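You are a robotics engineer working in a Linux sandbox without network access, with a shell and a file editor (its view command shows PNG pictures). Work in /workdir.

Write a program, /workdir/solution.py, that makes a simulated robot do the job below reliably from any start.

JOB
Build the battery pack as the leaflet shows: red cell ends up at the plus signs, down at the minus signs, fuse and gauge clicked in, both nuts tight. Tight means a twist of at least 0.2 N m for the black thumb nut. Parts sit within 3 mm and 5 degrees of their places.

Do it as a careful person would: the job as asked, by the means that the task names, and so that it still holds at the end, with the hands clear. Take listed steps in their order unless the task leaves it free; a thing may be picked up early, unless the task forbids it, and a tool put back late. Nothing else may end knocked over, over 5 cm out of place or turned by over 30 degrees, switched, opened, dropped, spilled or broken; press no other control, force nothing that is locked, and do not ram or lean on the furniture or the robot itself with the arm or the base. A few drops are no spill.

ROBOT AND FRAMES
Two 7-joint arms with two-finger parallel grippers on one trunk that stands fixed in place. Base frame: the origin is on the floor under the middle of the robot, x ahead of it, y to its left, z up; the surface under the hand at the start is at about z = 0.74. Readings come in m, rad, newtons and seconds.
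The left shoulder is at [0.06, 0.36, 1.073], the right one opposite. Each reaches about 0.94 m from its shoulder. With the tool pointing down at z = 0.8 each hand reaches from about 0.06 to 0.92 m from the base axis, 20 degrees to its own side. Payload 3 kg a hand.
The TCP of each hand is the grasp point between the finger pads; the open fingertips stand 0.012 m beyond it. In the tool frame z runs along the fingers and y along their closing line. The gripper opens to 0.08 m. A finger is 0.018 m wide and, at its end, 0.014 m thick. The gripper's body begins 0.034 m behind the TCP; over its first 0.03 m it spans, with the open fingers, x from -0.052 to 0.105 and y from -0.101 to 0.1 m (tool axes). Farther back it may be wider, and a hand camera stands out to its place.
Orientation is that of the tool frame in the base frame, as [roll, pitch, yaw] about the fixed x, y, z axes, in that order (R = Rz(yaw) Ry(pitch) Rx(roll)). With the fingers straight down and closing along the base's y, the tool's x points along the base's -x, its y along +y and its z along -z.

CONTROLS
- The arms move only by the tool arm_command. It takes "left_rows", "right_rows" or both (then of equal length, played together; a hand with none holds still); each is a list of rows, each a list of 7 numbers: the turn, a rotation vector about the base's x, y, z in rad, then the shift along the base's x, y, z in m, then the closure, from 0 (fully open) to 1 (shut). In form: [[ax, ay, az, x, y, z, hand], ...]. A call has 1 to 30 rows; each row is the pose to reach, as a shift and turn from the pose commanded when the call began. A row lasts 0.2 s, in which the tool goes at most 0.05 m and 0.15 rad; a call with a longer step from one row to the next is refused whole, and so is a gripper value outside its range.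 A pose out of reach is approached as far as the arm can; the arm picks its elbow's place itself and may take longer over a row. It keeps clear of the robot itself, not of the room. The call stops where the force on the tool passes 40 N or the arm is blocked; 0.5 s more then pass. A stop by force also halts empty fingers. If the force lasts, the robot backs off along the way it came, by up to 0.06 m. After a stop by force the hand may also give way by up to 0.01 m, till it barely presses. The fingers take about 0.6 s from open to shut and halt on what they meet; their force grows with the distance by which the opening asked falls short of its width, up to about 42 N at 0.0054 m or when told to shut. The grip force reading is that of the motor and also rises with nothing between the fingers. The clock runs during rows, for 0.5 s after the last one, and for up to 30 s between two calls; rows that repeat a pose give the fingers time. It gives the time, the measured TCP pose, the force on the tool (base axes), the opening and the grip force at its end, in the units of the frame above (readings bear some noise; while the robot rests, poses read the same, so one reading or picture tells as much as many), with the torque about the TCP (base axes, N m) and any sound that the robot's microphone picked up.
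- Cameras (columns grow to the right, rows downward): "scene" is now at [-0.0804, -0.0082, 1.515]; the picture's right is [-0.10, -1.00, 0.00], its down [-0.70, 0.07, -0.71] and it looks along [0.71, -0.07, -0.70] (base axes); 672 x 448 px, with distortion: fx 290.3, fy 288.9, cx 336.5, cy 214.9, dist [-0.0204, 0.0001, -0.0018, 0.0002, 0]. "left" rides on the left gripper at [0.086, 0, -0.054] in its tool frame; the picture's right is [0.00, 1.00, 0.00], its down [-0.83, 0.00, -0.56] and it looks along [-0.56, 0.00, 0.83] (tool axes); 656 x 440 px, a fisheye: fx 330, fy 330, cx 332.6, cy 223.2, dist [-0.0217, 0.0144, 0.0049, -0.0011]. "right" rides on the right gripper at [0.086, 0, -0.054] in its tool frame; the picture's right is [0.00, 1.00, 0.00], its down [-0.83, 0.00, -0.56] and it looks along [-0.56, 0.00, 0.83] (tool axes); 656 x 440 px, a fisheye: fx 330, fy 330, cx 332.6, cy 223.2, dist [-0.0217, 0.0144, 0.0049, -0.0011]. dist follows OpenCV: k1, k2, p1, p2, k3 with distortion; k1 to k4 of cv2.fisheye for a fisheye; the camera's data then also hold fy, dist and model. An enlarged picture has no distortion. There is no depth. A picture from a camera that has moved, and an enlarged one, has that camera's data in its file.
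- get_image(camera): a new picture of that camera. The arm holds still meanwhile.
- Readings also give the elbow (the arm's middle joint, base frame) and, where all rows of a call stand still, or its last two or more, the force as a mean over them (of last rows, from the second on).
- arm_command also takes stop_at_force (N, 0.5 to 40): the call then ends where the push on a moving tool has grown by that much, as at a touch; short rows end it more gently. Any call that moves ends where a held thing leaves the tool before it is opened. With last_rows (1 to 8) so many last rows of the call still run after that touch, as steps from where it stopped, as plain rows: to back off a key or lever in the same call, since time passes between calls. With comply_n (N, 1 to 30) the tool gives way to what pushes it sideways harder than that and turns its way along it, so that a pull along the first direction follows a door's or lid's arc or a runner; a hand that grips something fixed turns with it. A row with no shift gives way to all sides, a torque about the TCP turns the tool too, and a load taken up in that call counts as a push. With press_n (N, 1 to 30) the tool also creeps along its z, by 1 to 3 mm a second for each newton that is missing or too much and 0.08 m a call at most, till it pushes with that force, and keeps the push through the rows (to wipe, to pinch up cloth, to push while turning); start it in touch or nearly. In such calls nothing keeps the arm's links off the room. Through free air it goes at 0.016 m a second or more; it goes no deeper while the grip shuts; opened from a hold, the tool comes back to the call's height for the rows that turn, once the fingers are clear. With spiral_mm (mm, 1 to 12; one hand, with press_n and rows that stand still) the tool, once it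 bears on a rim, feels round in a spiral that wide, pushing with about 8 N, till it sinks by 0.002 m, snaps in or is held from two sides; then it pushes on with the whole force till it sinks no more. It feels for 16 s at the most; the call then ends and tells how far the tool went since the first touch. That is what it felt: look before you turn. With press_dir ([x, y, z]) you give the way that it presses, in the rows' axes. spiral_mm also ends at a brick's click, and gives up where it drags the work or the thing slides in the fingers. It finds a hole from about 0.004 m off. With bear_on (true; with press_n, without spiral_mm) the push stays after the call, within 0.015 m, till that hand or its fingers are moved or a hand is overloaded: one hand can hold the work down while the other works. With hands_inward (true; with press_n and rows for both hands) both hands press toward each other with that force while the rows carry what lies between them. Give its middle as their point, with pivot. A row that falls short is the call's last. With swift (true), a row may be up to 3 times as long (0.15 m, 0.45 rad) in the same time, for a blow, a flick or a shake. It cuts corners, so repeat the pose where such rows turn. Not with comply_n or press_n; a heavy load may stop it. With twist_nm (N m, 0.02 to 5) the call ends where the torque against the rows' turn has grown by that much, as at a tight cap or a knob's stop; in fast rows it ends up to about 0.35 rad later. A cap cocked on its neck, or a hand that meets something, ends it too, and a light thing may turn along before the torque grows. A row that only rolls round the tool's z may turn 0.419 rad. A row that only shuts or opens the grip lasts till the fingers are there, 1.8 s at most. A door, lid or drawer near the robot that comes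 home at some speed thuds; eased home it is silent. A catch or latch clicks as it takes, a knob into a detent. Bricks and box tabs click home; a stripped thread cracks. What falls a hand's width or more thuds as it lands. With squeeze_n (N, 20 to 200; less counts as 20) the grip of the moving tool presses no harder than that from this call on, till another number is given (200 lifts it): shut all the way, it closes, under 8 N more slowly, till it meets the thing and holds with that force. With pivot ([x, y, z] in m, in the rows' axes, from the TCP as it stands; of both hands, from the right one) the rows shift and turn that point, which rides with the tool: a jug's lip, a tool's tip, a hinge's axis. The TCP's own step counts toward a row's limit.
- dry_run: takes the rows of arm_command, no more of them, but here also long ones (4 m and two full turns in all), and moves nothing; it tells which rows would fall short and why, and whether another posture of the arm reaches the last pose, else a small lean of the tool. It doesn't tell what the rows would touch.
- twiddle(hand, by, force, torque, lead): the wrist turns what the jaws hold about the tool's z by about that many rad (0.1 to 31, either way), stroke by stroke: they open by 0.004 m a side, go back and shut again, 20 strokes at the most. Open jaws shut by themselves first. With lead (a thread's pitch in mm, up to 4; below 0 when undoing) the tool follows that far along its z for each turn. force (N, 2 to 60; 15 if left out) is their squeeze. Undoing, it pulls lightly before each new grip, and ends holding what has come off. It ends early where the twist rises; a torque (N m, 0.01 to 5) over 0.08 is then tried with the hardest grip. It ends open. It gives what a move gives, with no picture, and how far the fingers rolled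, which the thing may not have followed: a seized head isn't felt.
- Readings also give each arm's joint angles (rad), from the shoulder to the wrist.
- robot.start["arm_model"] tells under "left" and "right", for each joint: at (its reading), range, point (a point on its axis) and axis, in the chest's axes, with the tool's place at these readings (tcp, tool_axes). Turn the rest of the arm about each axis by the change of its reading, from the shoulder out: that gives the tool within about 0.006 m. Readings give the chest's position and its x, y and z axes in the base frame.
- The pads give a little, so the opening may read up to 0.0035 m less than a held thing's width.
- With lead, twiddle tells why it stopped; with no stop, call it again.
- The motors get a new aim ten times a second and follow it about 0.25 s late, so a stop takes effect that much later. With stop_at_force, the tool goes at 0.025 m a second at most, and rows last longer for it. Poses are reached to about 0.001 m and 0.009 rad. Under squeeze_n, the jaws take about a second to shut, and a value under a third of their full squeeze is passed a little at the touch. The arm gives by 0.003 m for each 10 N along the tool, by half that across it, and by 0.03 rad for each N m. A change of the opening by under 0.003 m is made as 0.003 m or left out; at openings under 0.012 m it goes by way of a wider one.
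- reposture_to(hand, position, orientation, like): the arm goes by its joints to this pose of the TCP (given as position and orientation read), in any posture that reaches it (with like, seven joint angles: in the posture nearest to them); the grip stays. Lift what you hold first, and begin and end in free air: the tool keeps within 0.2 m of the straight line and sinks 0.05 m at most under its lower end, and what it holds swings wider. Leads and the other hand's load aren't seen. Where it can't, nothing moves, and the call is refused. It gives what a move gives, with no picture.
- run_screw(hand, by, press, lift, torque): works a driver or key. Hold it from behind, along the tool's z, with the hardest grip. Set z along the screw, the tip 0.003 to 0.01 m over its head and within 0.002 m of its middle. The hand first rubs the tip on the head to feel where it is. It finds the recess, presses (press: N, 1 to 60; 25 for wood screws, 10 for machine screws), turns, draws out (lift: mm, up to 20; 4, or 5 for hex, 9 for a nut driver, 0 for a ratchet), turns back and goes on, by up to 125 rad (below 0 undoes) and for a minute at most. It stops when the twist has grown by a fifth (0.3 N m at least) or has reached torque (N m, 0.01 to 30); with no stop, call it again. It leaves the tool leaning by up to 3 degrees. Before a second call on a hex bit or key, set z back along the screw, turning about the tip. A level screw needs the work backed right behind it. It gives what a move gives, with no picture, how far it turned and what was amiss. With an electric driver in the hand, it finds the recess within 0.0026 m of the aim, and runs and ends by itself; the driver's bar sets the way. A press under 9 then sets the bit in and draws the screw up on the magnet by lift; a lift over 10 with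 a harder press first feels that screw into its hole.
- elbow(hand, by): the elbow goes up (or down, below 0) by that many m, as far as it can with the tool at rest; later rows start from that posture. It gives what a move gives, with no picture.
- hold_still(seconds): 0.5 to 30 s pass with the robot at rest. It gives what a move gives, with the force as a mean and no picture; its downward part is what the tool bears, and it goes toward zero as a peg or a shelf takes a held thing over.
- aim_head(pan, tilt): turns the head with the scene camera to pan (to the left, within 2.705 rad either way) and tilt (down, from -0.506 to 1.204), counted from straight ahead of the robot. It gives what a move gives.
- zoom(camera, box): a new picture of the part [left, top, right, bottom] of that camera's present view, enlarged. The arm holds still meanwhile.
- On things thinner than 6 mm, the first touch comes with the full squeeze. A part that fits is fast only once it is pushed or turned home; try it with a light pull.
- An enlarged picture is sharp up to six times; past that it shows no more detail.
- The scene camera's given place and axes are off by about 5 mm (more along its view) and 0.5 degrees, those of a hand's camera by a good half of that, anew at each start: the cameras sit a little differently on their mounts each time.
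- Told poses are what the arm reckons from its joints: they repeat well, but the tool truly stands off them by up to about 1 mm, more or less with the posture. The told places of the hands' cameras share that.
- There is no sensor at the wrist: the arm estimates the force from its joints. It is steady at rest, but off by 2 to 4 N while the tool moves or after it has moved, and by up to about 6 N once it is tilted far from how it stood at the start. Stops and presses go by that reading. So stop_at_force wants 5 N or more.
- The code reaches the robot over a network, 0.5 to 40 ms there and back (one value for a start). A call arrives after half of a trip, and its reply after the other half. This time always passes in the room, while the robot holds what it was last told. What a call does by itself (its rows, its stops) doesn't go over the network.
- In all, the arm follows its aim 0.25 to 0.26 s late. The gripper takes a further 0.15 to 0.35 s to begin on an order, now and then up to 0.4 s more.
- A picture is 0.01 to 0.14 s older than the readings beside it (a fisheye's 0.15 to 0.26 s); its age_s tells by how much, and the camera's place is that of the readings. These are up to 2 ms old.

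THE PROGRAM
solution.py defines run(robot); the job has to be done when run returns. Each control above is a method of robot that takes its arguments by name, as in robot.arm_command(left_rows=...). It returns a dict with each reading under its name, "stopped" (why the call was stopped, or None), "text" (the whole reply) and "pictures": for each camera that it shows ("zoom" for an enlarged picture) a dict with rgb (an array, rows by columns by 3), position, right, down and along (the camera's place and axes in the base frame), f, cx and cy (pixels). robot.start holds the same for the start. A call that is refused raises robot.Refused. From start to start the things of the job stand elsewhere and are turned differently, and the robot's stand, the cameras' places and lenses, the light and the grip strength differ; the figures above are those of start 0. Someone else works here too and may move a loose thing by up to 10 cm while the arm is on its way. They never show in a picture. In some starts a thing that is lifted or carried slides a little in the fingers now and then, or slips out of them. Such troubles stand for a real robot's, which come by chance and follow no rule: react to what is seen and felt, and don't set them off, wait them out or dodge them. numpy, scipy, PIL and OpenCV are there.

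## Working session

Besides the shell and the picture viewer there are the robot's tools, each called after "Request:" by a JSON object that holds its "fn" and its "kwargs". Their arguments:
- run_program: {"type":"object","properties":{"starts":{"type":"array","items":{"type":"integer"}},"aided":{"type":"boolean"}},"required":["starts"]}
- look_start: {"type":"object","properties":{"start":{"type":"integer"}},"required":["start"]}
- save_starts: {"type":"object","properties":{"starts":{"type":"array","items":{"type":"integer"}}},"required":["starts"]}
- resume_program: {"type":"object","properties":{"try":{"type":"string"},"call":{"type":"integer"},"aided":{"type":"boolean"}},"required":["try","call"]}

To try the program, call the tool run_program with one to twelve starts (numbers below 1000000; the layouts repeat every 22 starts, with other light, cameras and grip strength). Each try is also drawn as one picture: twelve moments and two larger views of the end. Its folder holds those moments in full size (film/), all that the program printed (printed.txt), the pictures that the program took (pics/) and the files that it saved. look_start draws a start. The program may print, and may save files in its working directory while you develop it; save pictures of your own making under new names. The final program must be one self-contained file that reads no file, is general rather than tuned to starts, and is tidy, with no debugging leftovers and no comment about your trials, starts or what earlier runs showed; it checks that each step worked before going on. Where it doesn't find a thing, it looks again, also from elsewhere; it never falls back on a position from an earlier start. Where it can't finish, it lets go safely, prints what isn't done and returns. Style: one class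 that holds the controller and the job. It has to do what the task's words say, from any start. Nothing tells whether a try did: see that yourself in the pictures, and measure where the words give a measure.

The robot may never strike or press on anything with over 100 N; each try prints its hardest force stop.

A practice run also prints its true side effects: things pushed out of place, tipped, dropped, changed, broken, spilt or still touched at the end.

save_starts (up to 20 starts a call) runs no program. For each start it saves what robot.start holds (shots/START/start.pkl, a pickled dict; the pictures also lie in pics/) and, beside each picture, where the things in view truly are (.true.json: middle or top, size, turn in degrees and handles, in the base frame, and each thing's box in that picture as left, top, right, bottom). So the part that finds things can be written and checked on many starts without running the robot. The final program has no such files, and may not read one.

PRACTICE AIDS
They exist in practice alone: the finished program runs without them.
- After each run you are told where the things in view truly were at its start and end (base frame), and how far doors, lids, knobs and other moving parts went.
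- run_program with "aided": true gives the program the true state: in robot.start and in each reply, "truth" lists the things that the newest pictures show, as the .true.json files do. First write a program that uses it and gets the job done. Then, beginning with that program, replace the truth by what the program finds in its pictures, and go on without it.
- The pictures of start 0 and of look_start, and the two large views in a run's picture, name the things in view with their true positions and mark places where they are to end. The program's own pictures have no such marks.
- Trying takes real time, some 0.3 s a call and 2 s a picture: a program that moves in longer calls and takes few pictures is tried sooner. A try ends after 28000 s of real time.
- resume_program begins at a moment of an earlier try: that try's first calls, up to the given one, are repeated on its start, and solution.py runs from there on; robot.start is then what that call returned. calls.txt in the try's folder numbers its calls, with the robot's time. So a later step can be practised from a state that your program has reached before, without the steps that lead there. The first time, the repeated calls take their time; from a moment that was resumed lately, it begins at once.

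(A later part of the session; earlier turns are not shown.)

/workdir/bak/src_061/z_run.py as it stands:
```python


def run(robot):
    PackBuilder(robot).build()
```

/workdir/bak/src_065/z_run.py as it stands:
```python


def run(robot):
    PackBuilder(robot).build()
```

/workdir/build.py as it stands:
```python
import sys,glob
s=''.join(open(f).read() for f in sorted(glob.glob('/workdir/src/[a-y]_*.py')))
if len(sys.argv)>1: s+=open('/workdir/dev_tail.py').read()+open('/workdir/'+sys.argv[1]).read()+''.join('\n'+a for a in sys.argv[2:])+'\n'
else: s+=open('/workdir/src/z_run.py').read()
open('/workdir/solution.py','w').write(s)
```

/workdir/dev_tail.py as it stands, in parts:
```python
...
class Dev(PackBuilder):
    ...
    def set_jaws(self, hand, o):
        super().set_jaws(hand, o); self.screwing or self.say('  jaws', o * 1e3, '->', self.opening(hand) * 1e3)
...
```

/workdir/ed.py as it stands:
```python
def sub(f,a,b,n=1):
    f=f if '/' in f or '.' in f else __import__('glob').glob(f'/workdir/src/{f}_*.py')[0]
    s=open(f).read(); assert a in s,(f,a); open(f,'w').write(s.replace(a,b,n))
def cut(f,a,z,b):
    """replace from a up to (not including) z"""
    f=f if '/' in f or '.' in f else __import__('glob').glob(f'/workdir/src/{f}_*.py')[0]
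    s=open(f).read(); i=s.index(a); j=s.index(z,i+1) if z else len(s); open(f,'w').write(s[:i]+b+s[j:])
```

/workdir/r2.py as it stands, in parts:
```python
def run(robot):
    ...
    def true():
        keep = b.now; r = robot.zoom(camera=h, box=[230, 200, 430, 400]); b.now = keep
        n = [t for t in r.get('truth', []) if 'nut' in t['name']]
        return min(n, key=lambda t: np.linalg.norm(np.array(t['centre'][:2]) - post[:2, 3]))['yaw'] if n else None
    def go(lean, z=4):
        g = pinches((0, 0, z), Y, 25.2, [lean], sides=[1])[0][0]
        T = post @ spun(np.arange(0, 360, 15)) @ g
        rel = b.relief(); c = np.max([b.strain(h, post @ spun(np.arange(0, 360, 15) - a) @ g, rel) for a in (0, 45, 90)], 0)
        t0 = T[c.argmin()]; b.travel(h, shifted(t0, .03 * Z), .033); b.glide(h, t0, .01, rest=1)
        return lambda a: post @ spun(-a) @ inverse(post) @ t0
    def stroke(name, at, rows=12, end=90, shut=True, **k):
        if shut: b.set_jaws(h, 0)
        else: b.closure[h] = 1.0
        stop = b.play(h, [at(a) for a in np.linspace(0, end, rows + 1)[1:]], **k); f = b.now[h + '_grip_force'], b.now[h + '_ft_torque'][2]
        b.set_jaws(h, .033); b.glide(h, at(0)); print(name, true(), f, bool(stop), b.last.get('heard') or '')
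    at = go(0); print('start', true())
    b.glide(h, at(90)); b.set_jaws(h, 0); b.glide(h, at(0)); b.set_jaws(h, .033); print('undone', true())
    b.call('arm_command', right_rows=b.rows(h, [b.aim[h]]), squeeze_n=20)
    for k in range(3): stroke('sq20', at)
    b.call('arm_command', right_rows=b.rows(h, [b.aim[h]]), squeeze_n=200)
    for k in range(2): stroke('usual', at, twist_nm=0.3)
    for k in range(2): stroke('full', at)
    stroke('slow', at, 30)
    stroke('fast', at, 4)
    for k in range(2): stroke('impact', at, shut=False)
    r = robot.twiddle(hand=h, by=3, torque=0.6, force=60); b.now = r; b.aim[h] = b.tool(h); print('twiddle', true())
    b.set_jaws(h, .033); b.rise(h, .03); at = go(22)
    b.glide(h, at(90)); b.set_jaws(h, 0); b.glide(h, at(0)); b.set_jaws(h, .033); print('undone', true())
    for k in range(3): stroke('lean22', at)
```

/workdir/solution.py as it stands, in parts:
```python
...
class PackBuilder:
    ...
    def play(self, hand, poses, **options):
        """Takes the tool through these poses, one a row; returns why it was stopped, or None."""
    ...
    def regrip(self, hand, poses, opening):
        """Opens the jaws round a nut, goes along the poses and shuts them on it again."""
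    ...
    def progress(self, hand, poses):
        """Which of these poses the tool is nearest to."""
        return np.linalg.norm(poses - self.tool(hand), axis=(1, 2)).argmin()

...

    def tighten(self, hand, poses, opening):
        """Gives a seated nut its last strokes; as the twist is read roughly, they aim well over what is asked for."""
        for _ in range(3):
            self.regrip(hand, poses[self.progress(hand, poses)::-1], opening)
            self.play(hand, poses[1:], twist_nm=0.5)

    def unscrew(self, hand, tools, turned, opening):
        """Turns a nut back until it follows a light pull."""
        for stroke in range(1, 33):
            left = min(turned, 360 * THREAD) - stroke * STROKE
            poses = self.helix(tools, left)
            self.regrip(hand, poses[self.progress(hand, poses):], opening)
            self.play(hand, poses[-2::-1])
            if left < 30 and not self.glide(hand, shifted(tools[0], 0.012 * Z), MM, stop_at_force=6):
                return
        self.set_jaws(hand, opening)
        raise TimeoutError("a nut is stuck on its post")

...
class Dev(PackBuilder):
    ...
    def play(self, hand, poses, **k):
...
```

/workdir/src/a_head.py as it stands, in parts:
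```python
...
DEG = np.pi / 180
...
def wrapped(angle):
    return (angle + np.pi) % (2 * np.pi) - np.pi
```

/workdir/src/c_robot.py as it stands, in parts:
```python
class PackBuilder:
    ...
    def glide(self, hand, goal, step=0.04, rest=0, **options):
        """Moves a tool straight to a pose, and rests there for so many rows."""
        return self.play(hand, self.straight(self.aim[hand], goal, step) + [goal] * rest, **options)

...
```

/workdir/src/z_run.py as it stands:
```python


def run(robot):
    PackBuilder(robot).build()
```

```bash
cd /workdir; cat src/d_vision.py src/e_survey.py | tail -c +29001; cat src/f_plan.py | head -c 18000
```

```text
ess, [view], reach=reach) for guess in self.guesses(kind, view)]
                    found.sort(key=lambda finding: -finding[1])
                    self.admit(kind, found, 0.8)
            self.admit(kind, found, 0.57)
        for kind, found in findings.items():
            tried = []
            for place, match in found:
                middle = self.middle(kind, place)
                if match > 0.2 and len(tried) < 3 and kind in self.missing() and self.plausible(kind, place) \
                        and all(np.linalg.norm(middle - other) > 0.02 for other in tried):
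                    tried.append(middle)
                    self.admit(kind, [self.study(kind, place)], 0.45, studied=True)

    def admit(self, kind, findings, least, studied=False):
        """Takes the findings (place, match) that match better than least for parts; plugs only once studied."""
        for place, match in findings if studied or kind not in ("fuse", "gauge") else []:
            if match > least and kind in self.missing() and self.plausible(kind, place):
                self.parts.append(dict(kind=kind, place=self.settled(kind, place), built=False, failed=[]))

    def survey(self):
        """Finds the holder, calibrates both hand cameras on it, and finds the leaflet and all loose parts."""
        self.find_holder()
        views = []
        for hand, columns in (("right", (120, 380)), ("left", (-100, -310))):
            self.calibrate(hand)
            for column, y in ((0, 80), (1, 80), (1, -95), (0, -95)):
                views.append(self.look_from(hand, self.spot(columns[column], y, 10)[:3, 3], 0.18, 0.32, (0.3, 0, -1)))
        self.find_leaflet([view for view in views[::4] if view])
        self.scan([view for view in views if view])
        self.seek(self.holder[:3, 3])

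    def seek(self, point):
        """Looks for what is missing from ever other places, beginning over this point."""
        stations = [self.spot(x, y)[:3, 3] for x in range(-420, 500, 180) for y in (110, -30, -170)]
        stations.sort(key=lambda station: np.linalg.norm(station - point))
        looks = [(point, (0.3, side, -1)) for side in (0, 0.6, -0.6)]
        for point, sight in looks + [(station, (0.1, side, -1)) for side in (0, 0.5) for station in stations]:
            view = self.missing() and self.look(point, 0.15, 0.28, sight)
            if view:
                self.scan([view])
                for kind in self.missing():
                    place = self.blot(kind, view)
                    if place is not None:
                        self.admit(kind, [self.study(kind, place)], 0.45, studied=True)

    # ------------------------------------------------------------ planning hops

    def handling(self, kind, grips, places, relief, rise=0.05, sweep=0):
        """What it costs to hold a part at each place, and the tool's pose there, by hand, place and grip.

        With sweep, the hand must be able to turn the part through that many degrees there."""
        spins = spun(np.arange(0, 360, 15)) if sweep else self.kinds[kind]["spins"]
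        tools = places[:, None, None] @ spins @ grips["frames"][:, None]
        cost = np.full((2,) + tools.shape[:3], np.inf)
        down = tools[..., 2, 2] < -0.55
        for side, hand in enumerate(self.SIDES):
            cost[side][down] = np.maximum(*(self.strain(hand, shifted(tools[down], up * Z), relief)
                                            for up in (0, rise)))
        some = np.isfinite(cost).any(0)
        openings = np.broadcast_to(grips["widths"][:, None] + PLAY, some.shape)
        cost[:, some] += self.crowding(relief, tools[some], openings[some])
        cost = ndimage.maximum_filter1d(cost, 1 + sweep // 15, mode="wrap")
        place, grip = np.indices(tools.shape[:2])
        return cost.min(-1), tools[place, grip, cost.argmin(-1)]

    def taking(self, part, grips, relief):
        """Like handling, where the part lies; what has failed before costs more."""
        cost, tools = self.handling(part["kind"], grips, part["place"][None], relief)
        for tool in part["failed"]:
            cost += 2 * np.exp(-np.linalg.norm(tools - tool, axis=(-2, -1)) / 0.3)
        return cost + grips["costs"], tools

    def clearings(self, kind, rests, relief, count=8):
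        """Free places on the mat, clear of the holder's own, where a part can rest in one of these ways."""
        facts = self.kinds[kind]
        turns = self.holder @ spun(np.arange(0, 360 / facts["turns"], 30))
        level = np.uint8(abs(relief[0] - self.holder[2, 3]) < 1.5 * MM)
        grid = np.mgrid[-360:361:10, -170:121:10, 0:1].reshape(3, -1).T * MM
        spots = carry(self.holder, grid[(abs(grid[:, 0]) > 0.13) | (grid[:, 1] < -0.07)])
        room = self.height(cv2.distanceTransform(level, cv2.DIST_L2, 5), spots) * MM
        score = np.minimum(room, facts["radius"] + 0.04) - 0.12 * np.linalg.norm(spots[:, :2] - (0.62, 0), axis=1)
        chosen = []
        for _ in range(count):
            chosen.append(spots[score.argmax()])
            score[np.linalg.norm(spots - chosen[-1], axis=1) < 0.17 / np.sqrt(count)] = -1
        places = np.concatenate([
            pose(np.array(chosen)[:, None] - carry(rest, self.models[kind]["extent"])[:, 2].min() * Z,
                 (turns @ rest)[:, :3, :3]).reshape(-1, 4, 4) for rest in rests])
        on_mat = (self.height(self.floor, carry(places, facts["skin"])) > self.holder[2, 3] - 2 * MM).all(1)
        apart = (abs(carry(inverse(self.holder) @ places, facts["skin"])[..., :2]) > (0.085, 0.042)).any(2).all(1)
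        free = self.gap(relief[5 if kind == "holder" else 14], places, facts["skin"]) > -1.5 * MM
        return places[on_mat & apart & free]

    def nests(self, kind, relief):
        """Places in the foam blocks or the fuse's stand where a part stays upright, each with a cost."""
        if kind == "fuse":
            return [(self.spot(*FUSE_STAND) @ pose(-4 * MM * Z, turn(X * tilt * DEG)) @ pose(7 * MM * Z), abs(tilt) / 4)
                    for tilt in (0, 3, -3, 6, -6)]
        facts = self.kinds[kind]
        empty = [at for at in FOAMS if self.height(relief[14], self.spot(*at)[:3, 3]) < self.holder[2, 3] + 0.024]
        return [(self.spot(*at, z) @ turned @ rest, 0) for (z, rest), at, turned
                in product(facts.get("nests", ()), empty, spun(np.arange(0, 360 / facts["turns"], 30)))]

    def askew(self, kind, places):
        """By how many degrees a part at each of these places is tilted from the nearest of its proper rests."""
        facts = self.kinds[kind]
        ups = (np.array(facts["rests"] + facts.get("stands", []))[:, None] @ facts["spins"])[..., 2, :3]
        return np.arccos(np.clip((places[..., 2, :3] @ ups.reshape(-1, 3).T).max(-1), -1, 1)) / DEG

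    def grabs(self, part):
        """Rough grips of a part, whichever way round it lies; those across and along it cost least."""
        kind, axes = part["kind"], pose(axes=part["place"][:3, :3])
        corners, level = carry(axes, self.models[kind]["extent"]) / MM, self.middle(kind, axes)[2] / MM
        angle = cv2.minAreaRect(np.float32(corners[:, :2]))[2]
        leans = (0, 15, -15, 30, -30, 40, -40, 48, -48)
        return self.sift(kind, [(inverse(axes) @ frame, width, cost + 0.2 * abs(depth - 5) + 20 * bool(skew % 90))
                                for depth, skew in product((8, 5, 3, 1), range(0, 180, 15)) for frame, width, cost
                                in snatches(corners, Z, level - depth, leans, angles=[angle + skew])])

    def turn_over(self, part):
        """A hop that lays a fallen part on a free spot, as nearly the right way up as the hand can turn it."""
        kind, relief, grips = part["kind"], self.relief([part]), self.grabs(part)
        first, takes = self.taking(part, grips, relief)
        spots = np.unique(self.clearings(kind, [pose()], relief)[:, :2, 3], axis=0)
        yaws, leans = np.mgrid[-180:180:30, -54:55:9].reshape(2, -1) * DEG
        attitudes = pose(axes=turn(np.outer(yaws, Z)) @ turn(np.outer(leans, Y)) @ DOWN)
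        options = []
        for side, _, grip in zip(*np.nonzero(first < first.min() + 15)):
            hand, hold = list(self.SIDES)[side], inverse(part["place"]) @ takes[side, 0, grip]
            places = attitudes @ inverse(hold)
            tilts = self.askew(kind, places)
            places, tilts = places[tilts < tilts.min() + 12], tilts[tilts < tilts.min() + 12]
            lowest = carry(places, self.models[kind]["extent"])[..., 2].min(1)
            for spot, drop in product(spots[::2], (0, 0.007, 0.015, 0.025)):
                stages = shifted(places, np.append(spot, self.holder[2, 3] + drop) - np.outer(lowest, Z))
                costs = sum(self.strain(hand, shifted(stages @ hold, up * Z), relief) for up in (0, 0.05))
                costs += first[side, 0, grip] + np.maximum(0, tilts - 10) / 3 + 150 * drop
                options += [(cost, hand, grip, hold, stage) for cost, stage in zip(costs, stages) if cost < np.inf]
        for cost, hand, grip, hold, stage in sorted(options, key=lambda option: option[0])[:8000]:
            if self.crowding(relief, (stage @ hold)[None], grips["widths"][[grip]] + PLAY)[0] < np.inf:
                return dict(part=part, hand=hand, width=grips["widths"][grip], rough=True, cost=cost + 4 * HOP,
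                            take=part["place"] @ hold, place=stage, purpose="stage")
        return None

    def tow(self, part):
        """A hop in which a shut fingertip draws a part that no grip reaches over the mat, to a better place."""
        model, place = self.item(part)
        relief, points = self.relief([part]), self.kinds[part["kind"]]["skin"]
        leans, headings, yaws = np.mgrid[0:51:5, -90:91:10, -180:180:15].reshape(3, -1) * DEG
        axes = attitude(leans[:, None] * (turn(np.outer(headings, Z)) @ -Y), yaws)
        tips = carry(pose(axes=axes), self.finger_points(0.0))
        top = np.append(carry(place, model["corners"][0].mean(0))[:2], carry(place, points)[:, 2].max())
        touches, options = pose(top - tips[np.arange(len(tips)), tips[..., 2].argmin(1)], axes), []

        def ease(hand, tools):
            cost = sum(self.strain(hand, shifted(tools, up * Z), relief) for up in (0, 0.03))
            able = np.isfinite(cost)
            cost[able] += self.crowding(relief, tools[able], np.zeros(able.sum()))
            return cost

        tools = {hand: touches[np.argsort(ease(hand, touches))[:60]] for hand in self.SIDES}
        for length, way in product((0.025, 0.05, 0.09), spun(np.arange(90, 271, 22.5))[:, :3, 0]):
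            path = np.outer(np.linspace(0, length, 8), way)
            if self.gap(relief[5], shifted(place, path[1:]), points).min() > -1.5 * MM:
                costs = {hand: np.max([ease(hand, shifted(tools[hand], shift)) for shift in path], 0) for hand in tools}
                hand, end = min(costs, key=lambda hand: costs[hand].min()), shifted(place, path[-1])
                if costs[hand].min() < np.inf:
                    onward = min(40, self.access(dict(part, place=end), [part])[0]) + 100 * np.linalg.norm(end[:2, 3])
                    options.append(dict(part=part, hand=hand, take=tools[hand][costs[hand].argmin()], place=end,
                                        purpose="drag", cost=costs[hand].min() + onward))
        return min(options, key=lambda hop: hop["cost"], default=None)

    def cheapest(self, part, grips, taking, putting, extra, purposes, rough=False):
        """The best hop among these ways to take a part and to put it down, which cost that much extra."""
        (first, takes), (second, puts) = taking, putting
        total = first + second + extra
        side, place, grip = np.unravel_index(total.argmin(), total.shape)
        take, put = takes[side, 0, grip], puts[side, place, grip]
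        return dict(part=part, hand=list(self.SIDES)[side], width=grips["widths"][grip], rough=rough, cost=total.min(),
                    take=take, place=put @ inverse(take) @ part["place"], purpose=purposes[place])

    def stagings(self, part, relief, taking, ends, aside):
        """The best hops to a place on the way, given what it costs to end the way with each hand and grip."""
        kind, facts = part["kind"], self.kinds[part["kind"]]
        count = 900 if kind == "holder" else 24 if aside else 8
        clearings = self.clearings(kind, facts.get("stands", facts["rests"]), relief, count)
        priced = [(place, float(kind == "cell")) for place in clearings] + self.nests(kind, relief)
        if not priced:
            return []
        stages, prices = map(np.array, zip(*priced))
        purposes = np.where(np.arange(len(stages)) < len(clearings), "stage", "nest")
        grips, onward = facts["grips"], np.full((len(stages), 1), np.inf)
        putting = self.handling(kind, grips, stages, relief)
        for _ in range(3):
            ending = np.concatenate([ends, putting[0] + onward], 1).min(1, keepdims=True)
            onward = (HOP + prices + (putting[0] + grips["costs"] + ending).min((0, 2)))[:, None]
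        if aside:
            onward = np.where(aside(stages)[:, None], np.minimum(onward, 30), np.inf)
        hops = [self.cheapest(part, grips, taking, putting, onward, purposes)]
        if "rough" in facts and taking[0].min() > ROUGH:
            best = np.argsort(self.taking(part, facts["rough"], relief)[0].min((0, 1)))[:60]
            grips, onward[purposes == "nest"] = {name: column[best] for name, column in facts["rough"].items()}, np.inf
            hops.append(self.cheapest(part, grips, self.taking(part, grips, relief),
                                      self.handling(kind, grips, stages, relief), onward + ROUGH, purposes, True))
        return hops

    def plan(self, part, goals, penalties, aside=None):
        """The best next hop of a part on its way to one of the goals; None if there is no way.

        With aside, which tells the places that may be used, the hop ends on a stage in any case."""
        kind, grips, relief = part["kind"], self.kinds[part["kind"]]["grips"], self.relief([part])
        taking = self.taking(part, grips, relief)
        putting = self.handling(kind, grips, goals, relief, *((0.036, STROKE) if kind == "nut" else (0.07, 0)))
        extra = penalties[:, None] + np.where(grips["weak"], np.inf, 0)
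        hops = [] if aside else [self.cheapest(part, grips, taking, putting, extra, ["goal"] * len(goals))]
        if aside or hops[0]["cost"] > HOP:
            hops += self.stagings(part, relief, taking, putting[0] + extra, aside)
        return min((hop for hop in hops if hop["cost"] < np.inf), key=lambda hop: hop["cost"], default=None)
```

```bash
cd /workdir; python - <<'EOF'
s=open('r2.py').read()
i=s.index("    at = go(0); print('start'")
s=s[:i]+'''    at = go(0); print('start', true())
    def undo():
        for k in range(6):
            b.glide(h, at(90)); b.set_jaws(h, 0); b.glide(h, at(0)); b.set_jaws(h, .033); y = true(); print('undone', y)
            if y is None or abs(wrapped((y - 60) * DEG)) > 0.6: break
    undo()
    for k in range(3): stroke('usual', at, twist_nm=0.3)
    for k in range(3): stroke('slow', at, 30, twist_nm=0.5)
    undo()
    for k in range(3): stroke('usual', at, twist_nm=0.3)
    for k in range(14): stroke('fin', at, twist_nm=0.5)
'''
open('r3.py','w').write(s)
EOF
python build.py r3.py
```

```text
(no output)
```

Request:
{"fn": "resume_program", "kwargs": {"try": "061_start106", "call": 690, "aided": true}}

```text
start 106: the program ran to its end; ended at 1409 s after 130 calls; force stops 0; side effects: none; picture: runs/066_start106/film.png
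truly, at the start (base frame, m): pack cell middle [0.607, 0.31, 0.78], turned 102.0 degrees; pack cell middle [0.65, 0.231, 0.78], turned -90.0 degrees; pack cell middle [0.65, 0.177, 0.78], turned -90.0 degrees; pack cell middle [0.676, 0.059, 0.78], turned 65.0 degrees; pack cell middle [0.712, 0.285, 0.78], turned -90.0 degrees; pack cell middle [0.712, 0.231, 0.78], turned -90.0 degrees; pack cell middle [0.788, 0.213, 0.78], turned 12.0 degrees; pack cell middle [0.712, 0.123, 0.78], turned -90.0 degrees; cell frame middle [0.858, 0.212, 0.758], turned -98.0 degrees; link plate middle [0.613, -0.167, 0.753], turned 8.0 degrees; link plate middle [0.856, 0.015, 0.753], turned -137.0 degrees; protection board middle [0.636, -0.344, 0.762], turned -161.0 degrees; pack hood middle [0.828, -0.285, 0.764], turned -90.0 degrees; pack fuse middle [0.77, -0.185, 0.751], turned -38.0 degrees; gauge module middle [0.77, -0.497, 0.746], turned 147.0 degrees; black thumb nut middle [0.743, -0.354, 0.756], turned 46.0 degrees
truly, at the end (base frame, m): pack cell middle [0.763, -0.086, 0.786], turned -126.0 degrees; pack cell middle [0.763, -0.038, 0.786], turned -104.0 degrees; pack cell middle [0.763, -0.062, 0.786], turned 50.0 degrees; pack cell middle [0.763, -0.014, 0.786], turned 148.0 degrees; cell frame middle [0.775, -0.05, 0.818], turned -90.0 degrees; protection board middle [0.775, -0.05, 0.836], turned -90.0 degrees; pack hood middle [0.776, -0.05, 0.842], turned -91.0 degrees; black thumb nut middle [0.775, -0.112, 0.866], turned 52.0 degrees; black thumb nut middle [0.776, 0.012, 0.866], turned 168.0 degrees; cell cradle middle [0.775, -0.05, 0.806], turned -90.0 degrees; pack kit board middle [0.75, -0.05, 0.755], turned -90.0 degrees; battery pack leaflet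 middle [1.052, -0.086, 0.873], turned -92.0 degrees
[584] start 64.0
[588] undone 135.0
[592] usual 68.0 (28.6, 0.0) True 
[596] usual 65.0 (28.5, -0.24) True 
[600] usual 65.0 (28.2, -0.08) True 
[604] slow 64.0 (28.3, -0.17) True 
[608] slow 64.0 (28.0, -0.02) True 
[612] slow 64.0 (28.0, 0.01) True 
[616] undone 136.0
[620] usual 93.0 (27.8, -0.04) True 
[624] usual 75.0 (28.5, -0.31) True 
[628] usual 65.0 (28.0, 0.1) True 
[632] fin 65.0 (27.6, 0.1) True 
[636] fin 60.0 (28.1, -0.14) True 
[640] fin 59.0 (28.1, -0.19) True 
[644] fin 59.0 (27.9, -0.1) True 
[648] fin 58.0 (28.1, 0.18) False 
[652] fin 58.0 (27.9, -0.13) True 
[656] fin 57.0 (28.5, 0.18) False 
[660] fin 57.0 (28.2, 0.03) True 
[664] fin 56.0 (28.2, 0.22) False 
[668] fin 55.0 (28.1, 0.18) False 
[672] fin 54.0 (28.2, 0.22) False 
[676] fin 53.0 (28.0, 0.37) False 
[680] fin 53.0 (28.0, -0.03) True 
[684] fin 52.0 (27.8, 0.2) False
```

```bash
cd /workdir; cat > e_2.py <<'EOF'
exec(open('/workdir/ed.py').read())
cut('h', '    def tighten(', '    def unscrew(', '''    def tighten(self, hand, poses, opening):
        """Gives a seated nut its last strokes, which aim well over the twist asked for, as that is read roughly.

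        Weak jaws slip round the nut sooner, so they take more strokes."""
        for _ in range(3 if self.now[hand + "_grip_force"] > 35 else 8):
            self.regrip(hand, poses[self.progress(hand, poses)::-1], opening)
            self.play(hand, poses[1:], twist_nm=0.5)

''')
EOF
python e_2.py; awk 'length>120' src/*.py; cp -r src bak/src_067; python build.py; cp solution.py final_067.py; wc solution.py; python -m pyflakes solution.py 2>&1 | head; grep -n "open(\|pickle\|import\|truth\|print(" solution.py; tail -8 solution.py; python - <<'EOF'
import ast,re
src=open('/workdir/solution.py').read(); t=ast.parse(src)
names=[n.name for n in ast.walk(t) if isinstance(n,ast.FunctionDef)]
print([n for n in names if len(re.findall(r'\b'+n+r'\b',src))<2])
consts=[x.id for n in t.body if isinstance(n,ast.Assign) for tt in n.targets for x in ast.walk(tt) if isinstance(x,ast.Name)]
print([n for n in consts if len(re.findall(r'\b'+n+r'\b',src))<2])
EOF
grep -n "grip_force" -r runs/065_start110/calls.txt | head -2
```

```text
  2141  15402 127349 solution.py
python3.13: No module named pyflakes
11:from itertools import accumulate, product
13:import cv2
14:import numpy as np
15:from scipy import ndimage
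16:from scipy.optimize import least_squares
17:from scipy.spatial import ConvexHull, cKDTree
18:from scipy.spatial.transform import Rotation
1087:    def footprint(self, view, items):
1117:        mask = self.tinted(view, colour) * (1 - self.footprint(view, view["screens"] + known + fixed))
1147:        known = cv2.dilate(self.footprint(view, view["screens"] + alike), np.ones((7, 7)))
1206:        inside = [self.footprint(view, [(model, place)]) * (1 - self.footprint(view, taller + view["screens"]))
2077:            print(mishap)
2128:            print("The pack is built.")
2130:            print(f"Stopped: {trouble}. Not done: {', '.join(name for name, *_ in STEPS[step:])}.")
2137:                print(f"The {hand} hand could not be cleared: {trouble}.")
                    self.hold_on(hand)
                self.retire(hand)
            except (RuntimeError, self.robot.Refused) as trouble:
                print(f"The {hand} hand could not be cleared: {trouble}.")


def run(robot):
    PackBuilder(robot).build()
['__init__']
[]
```

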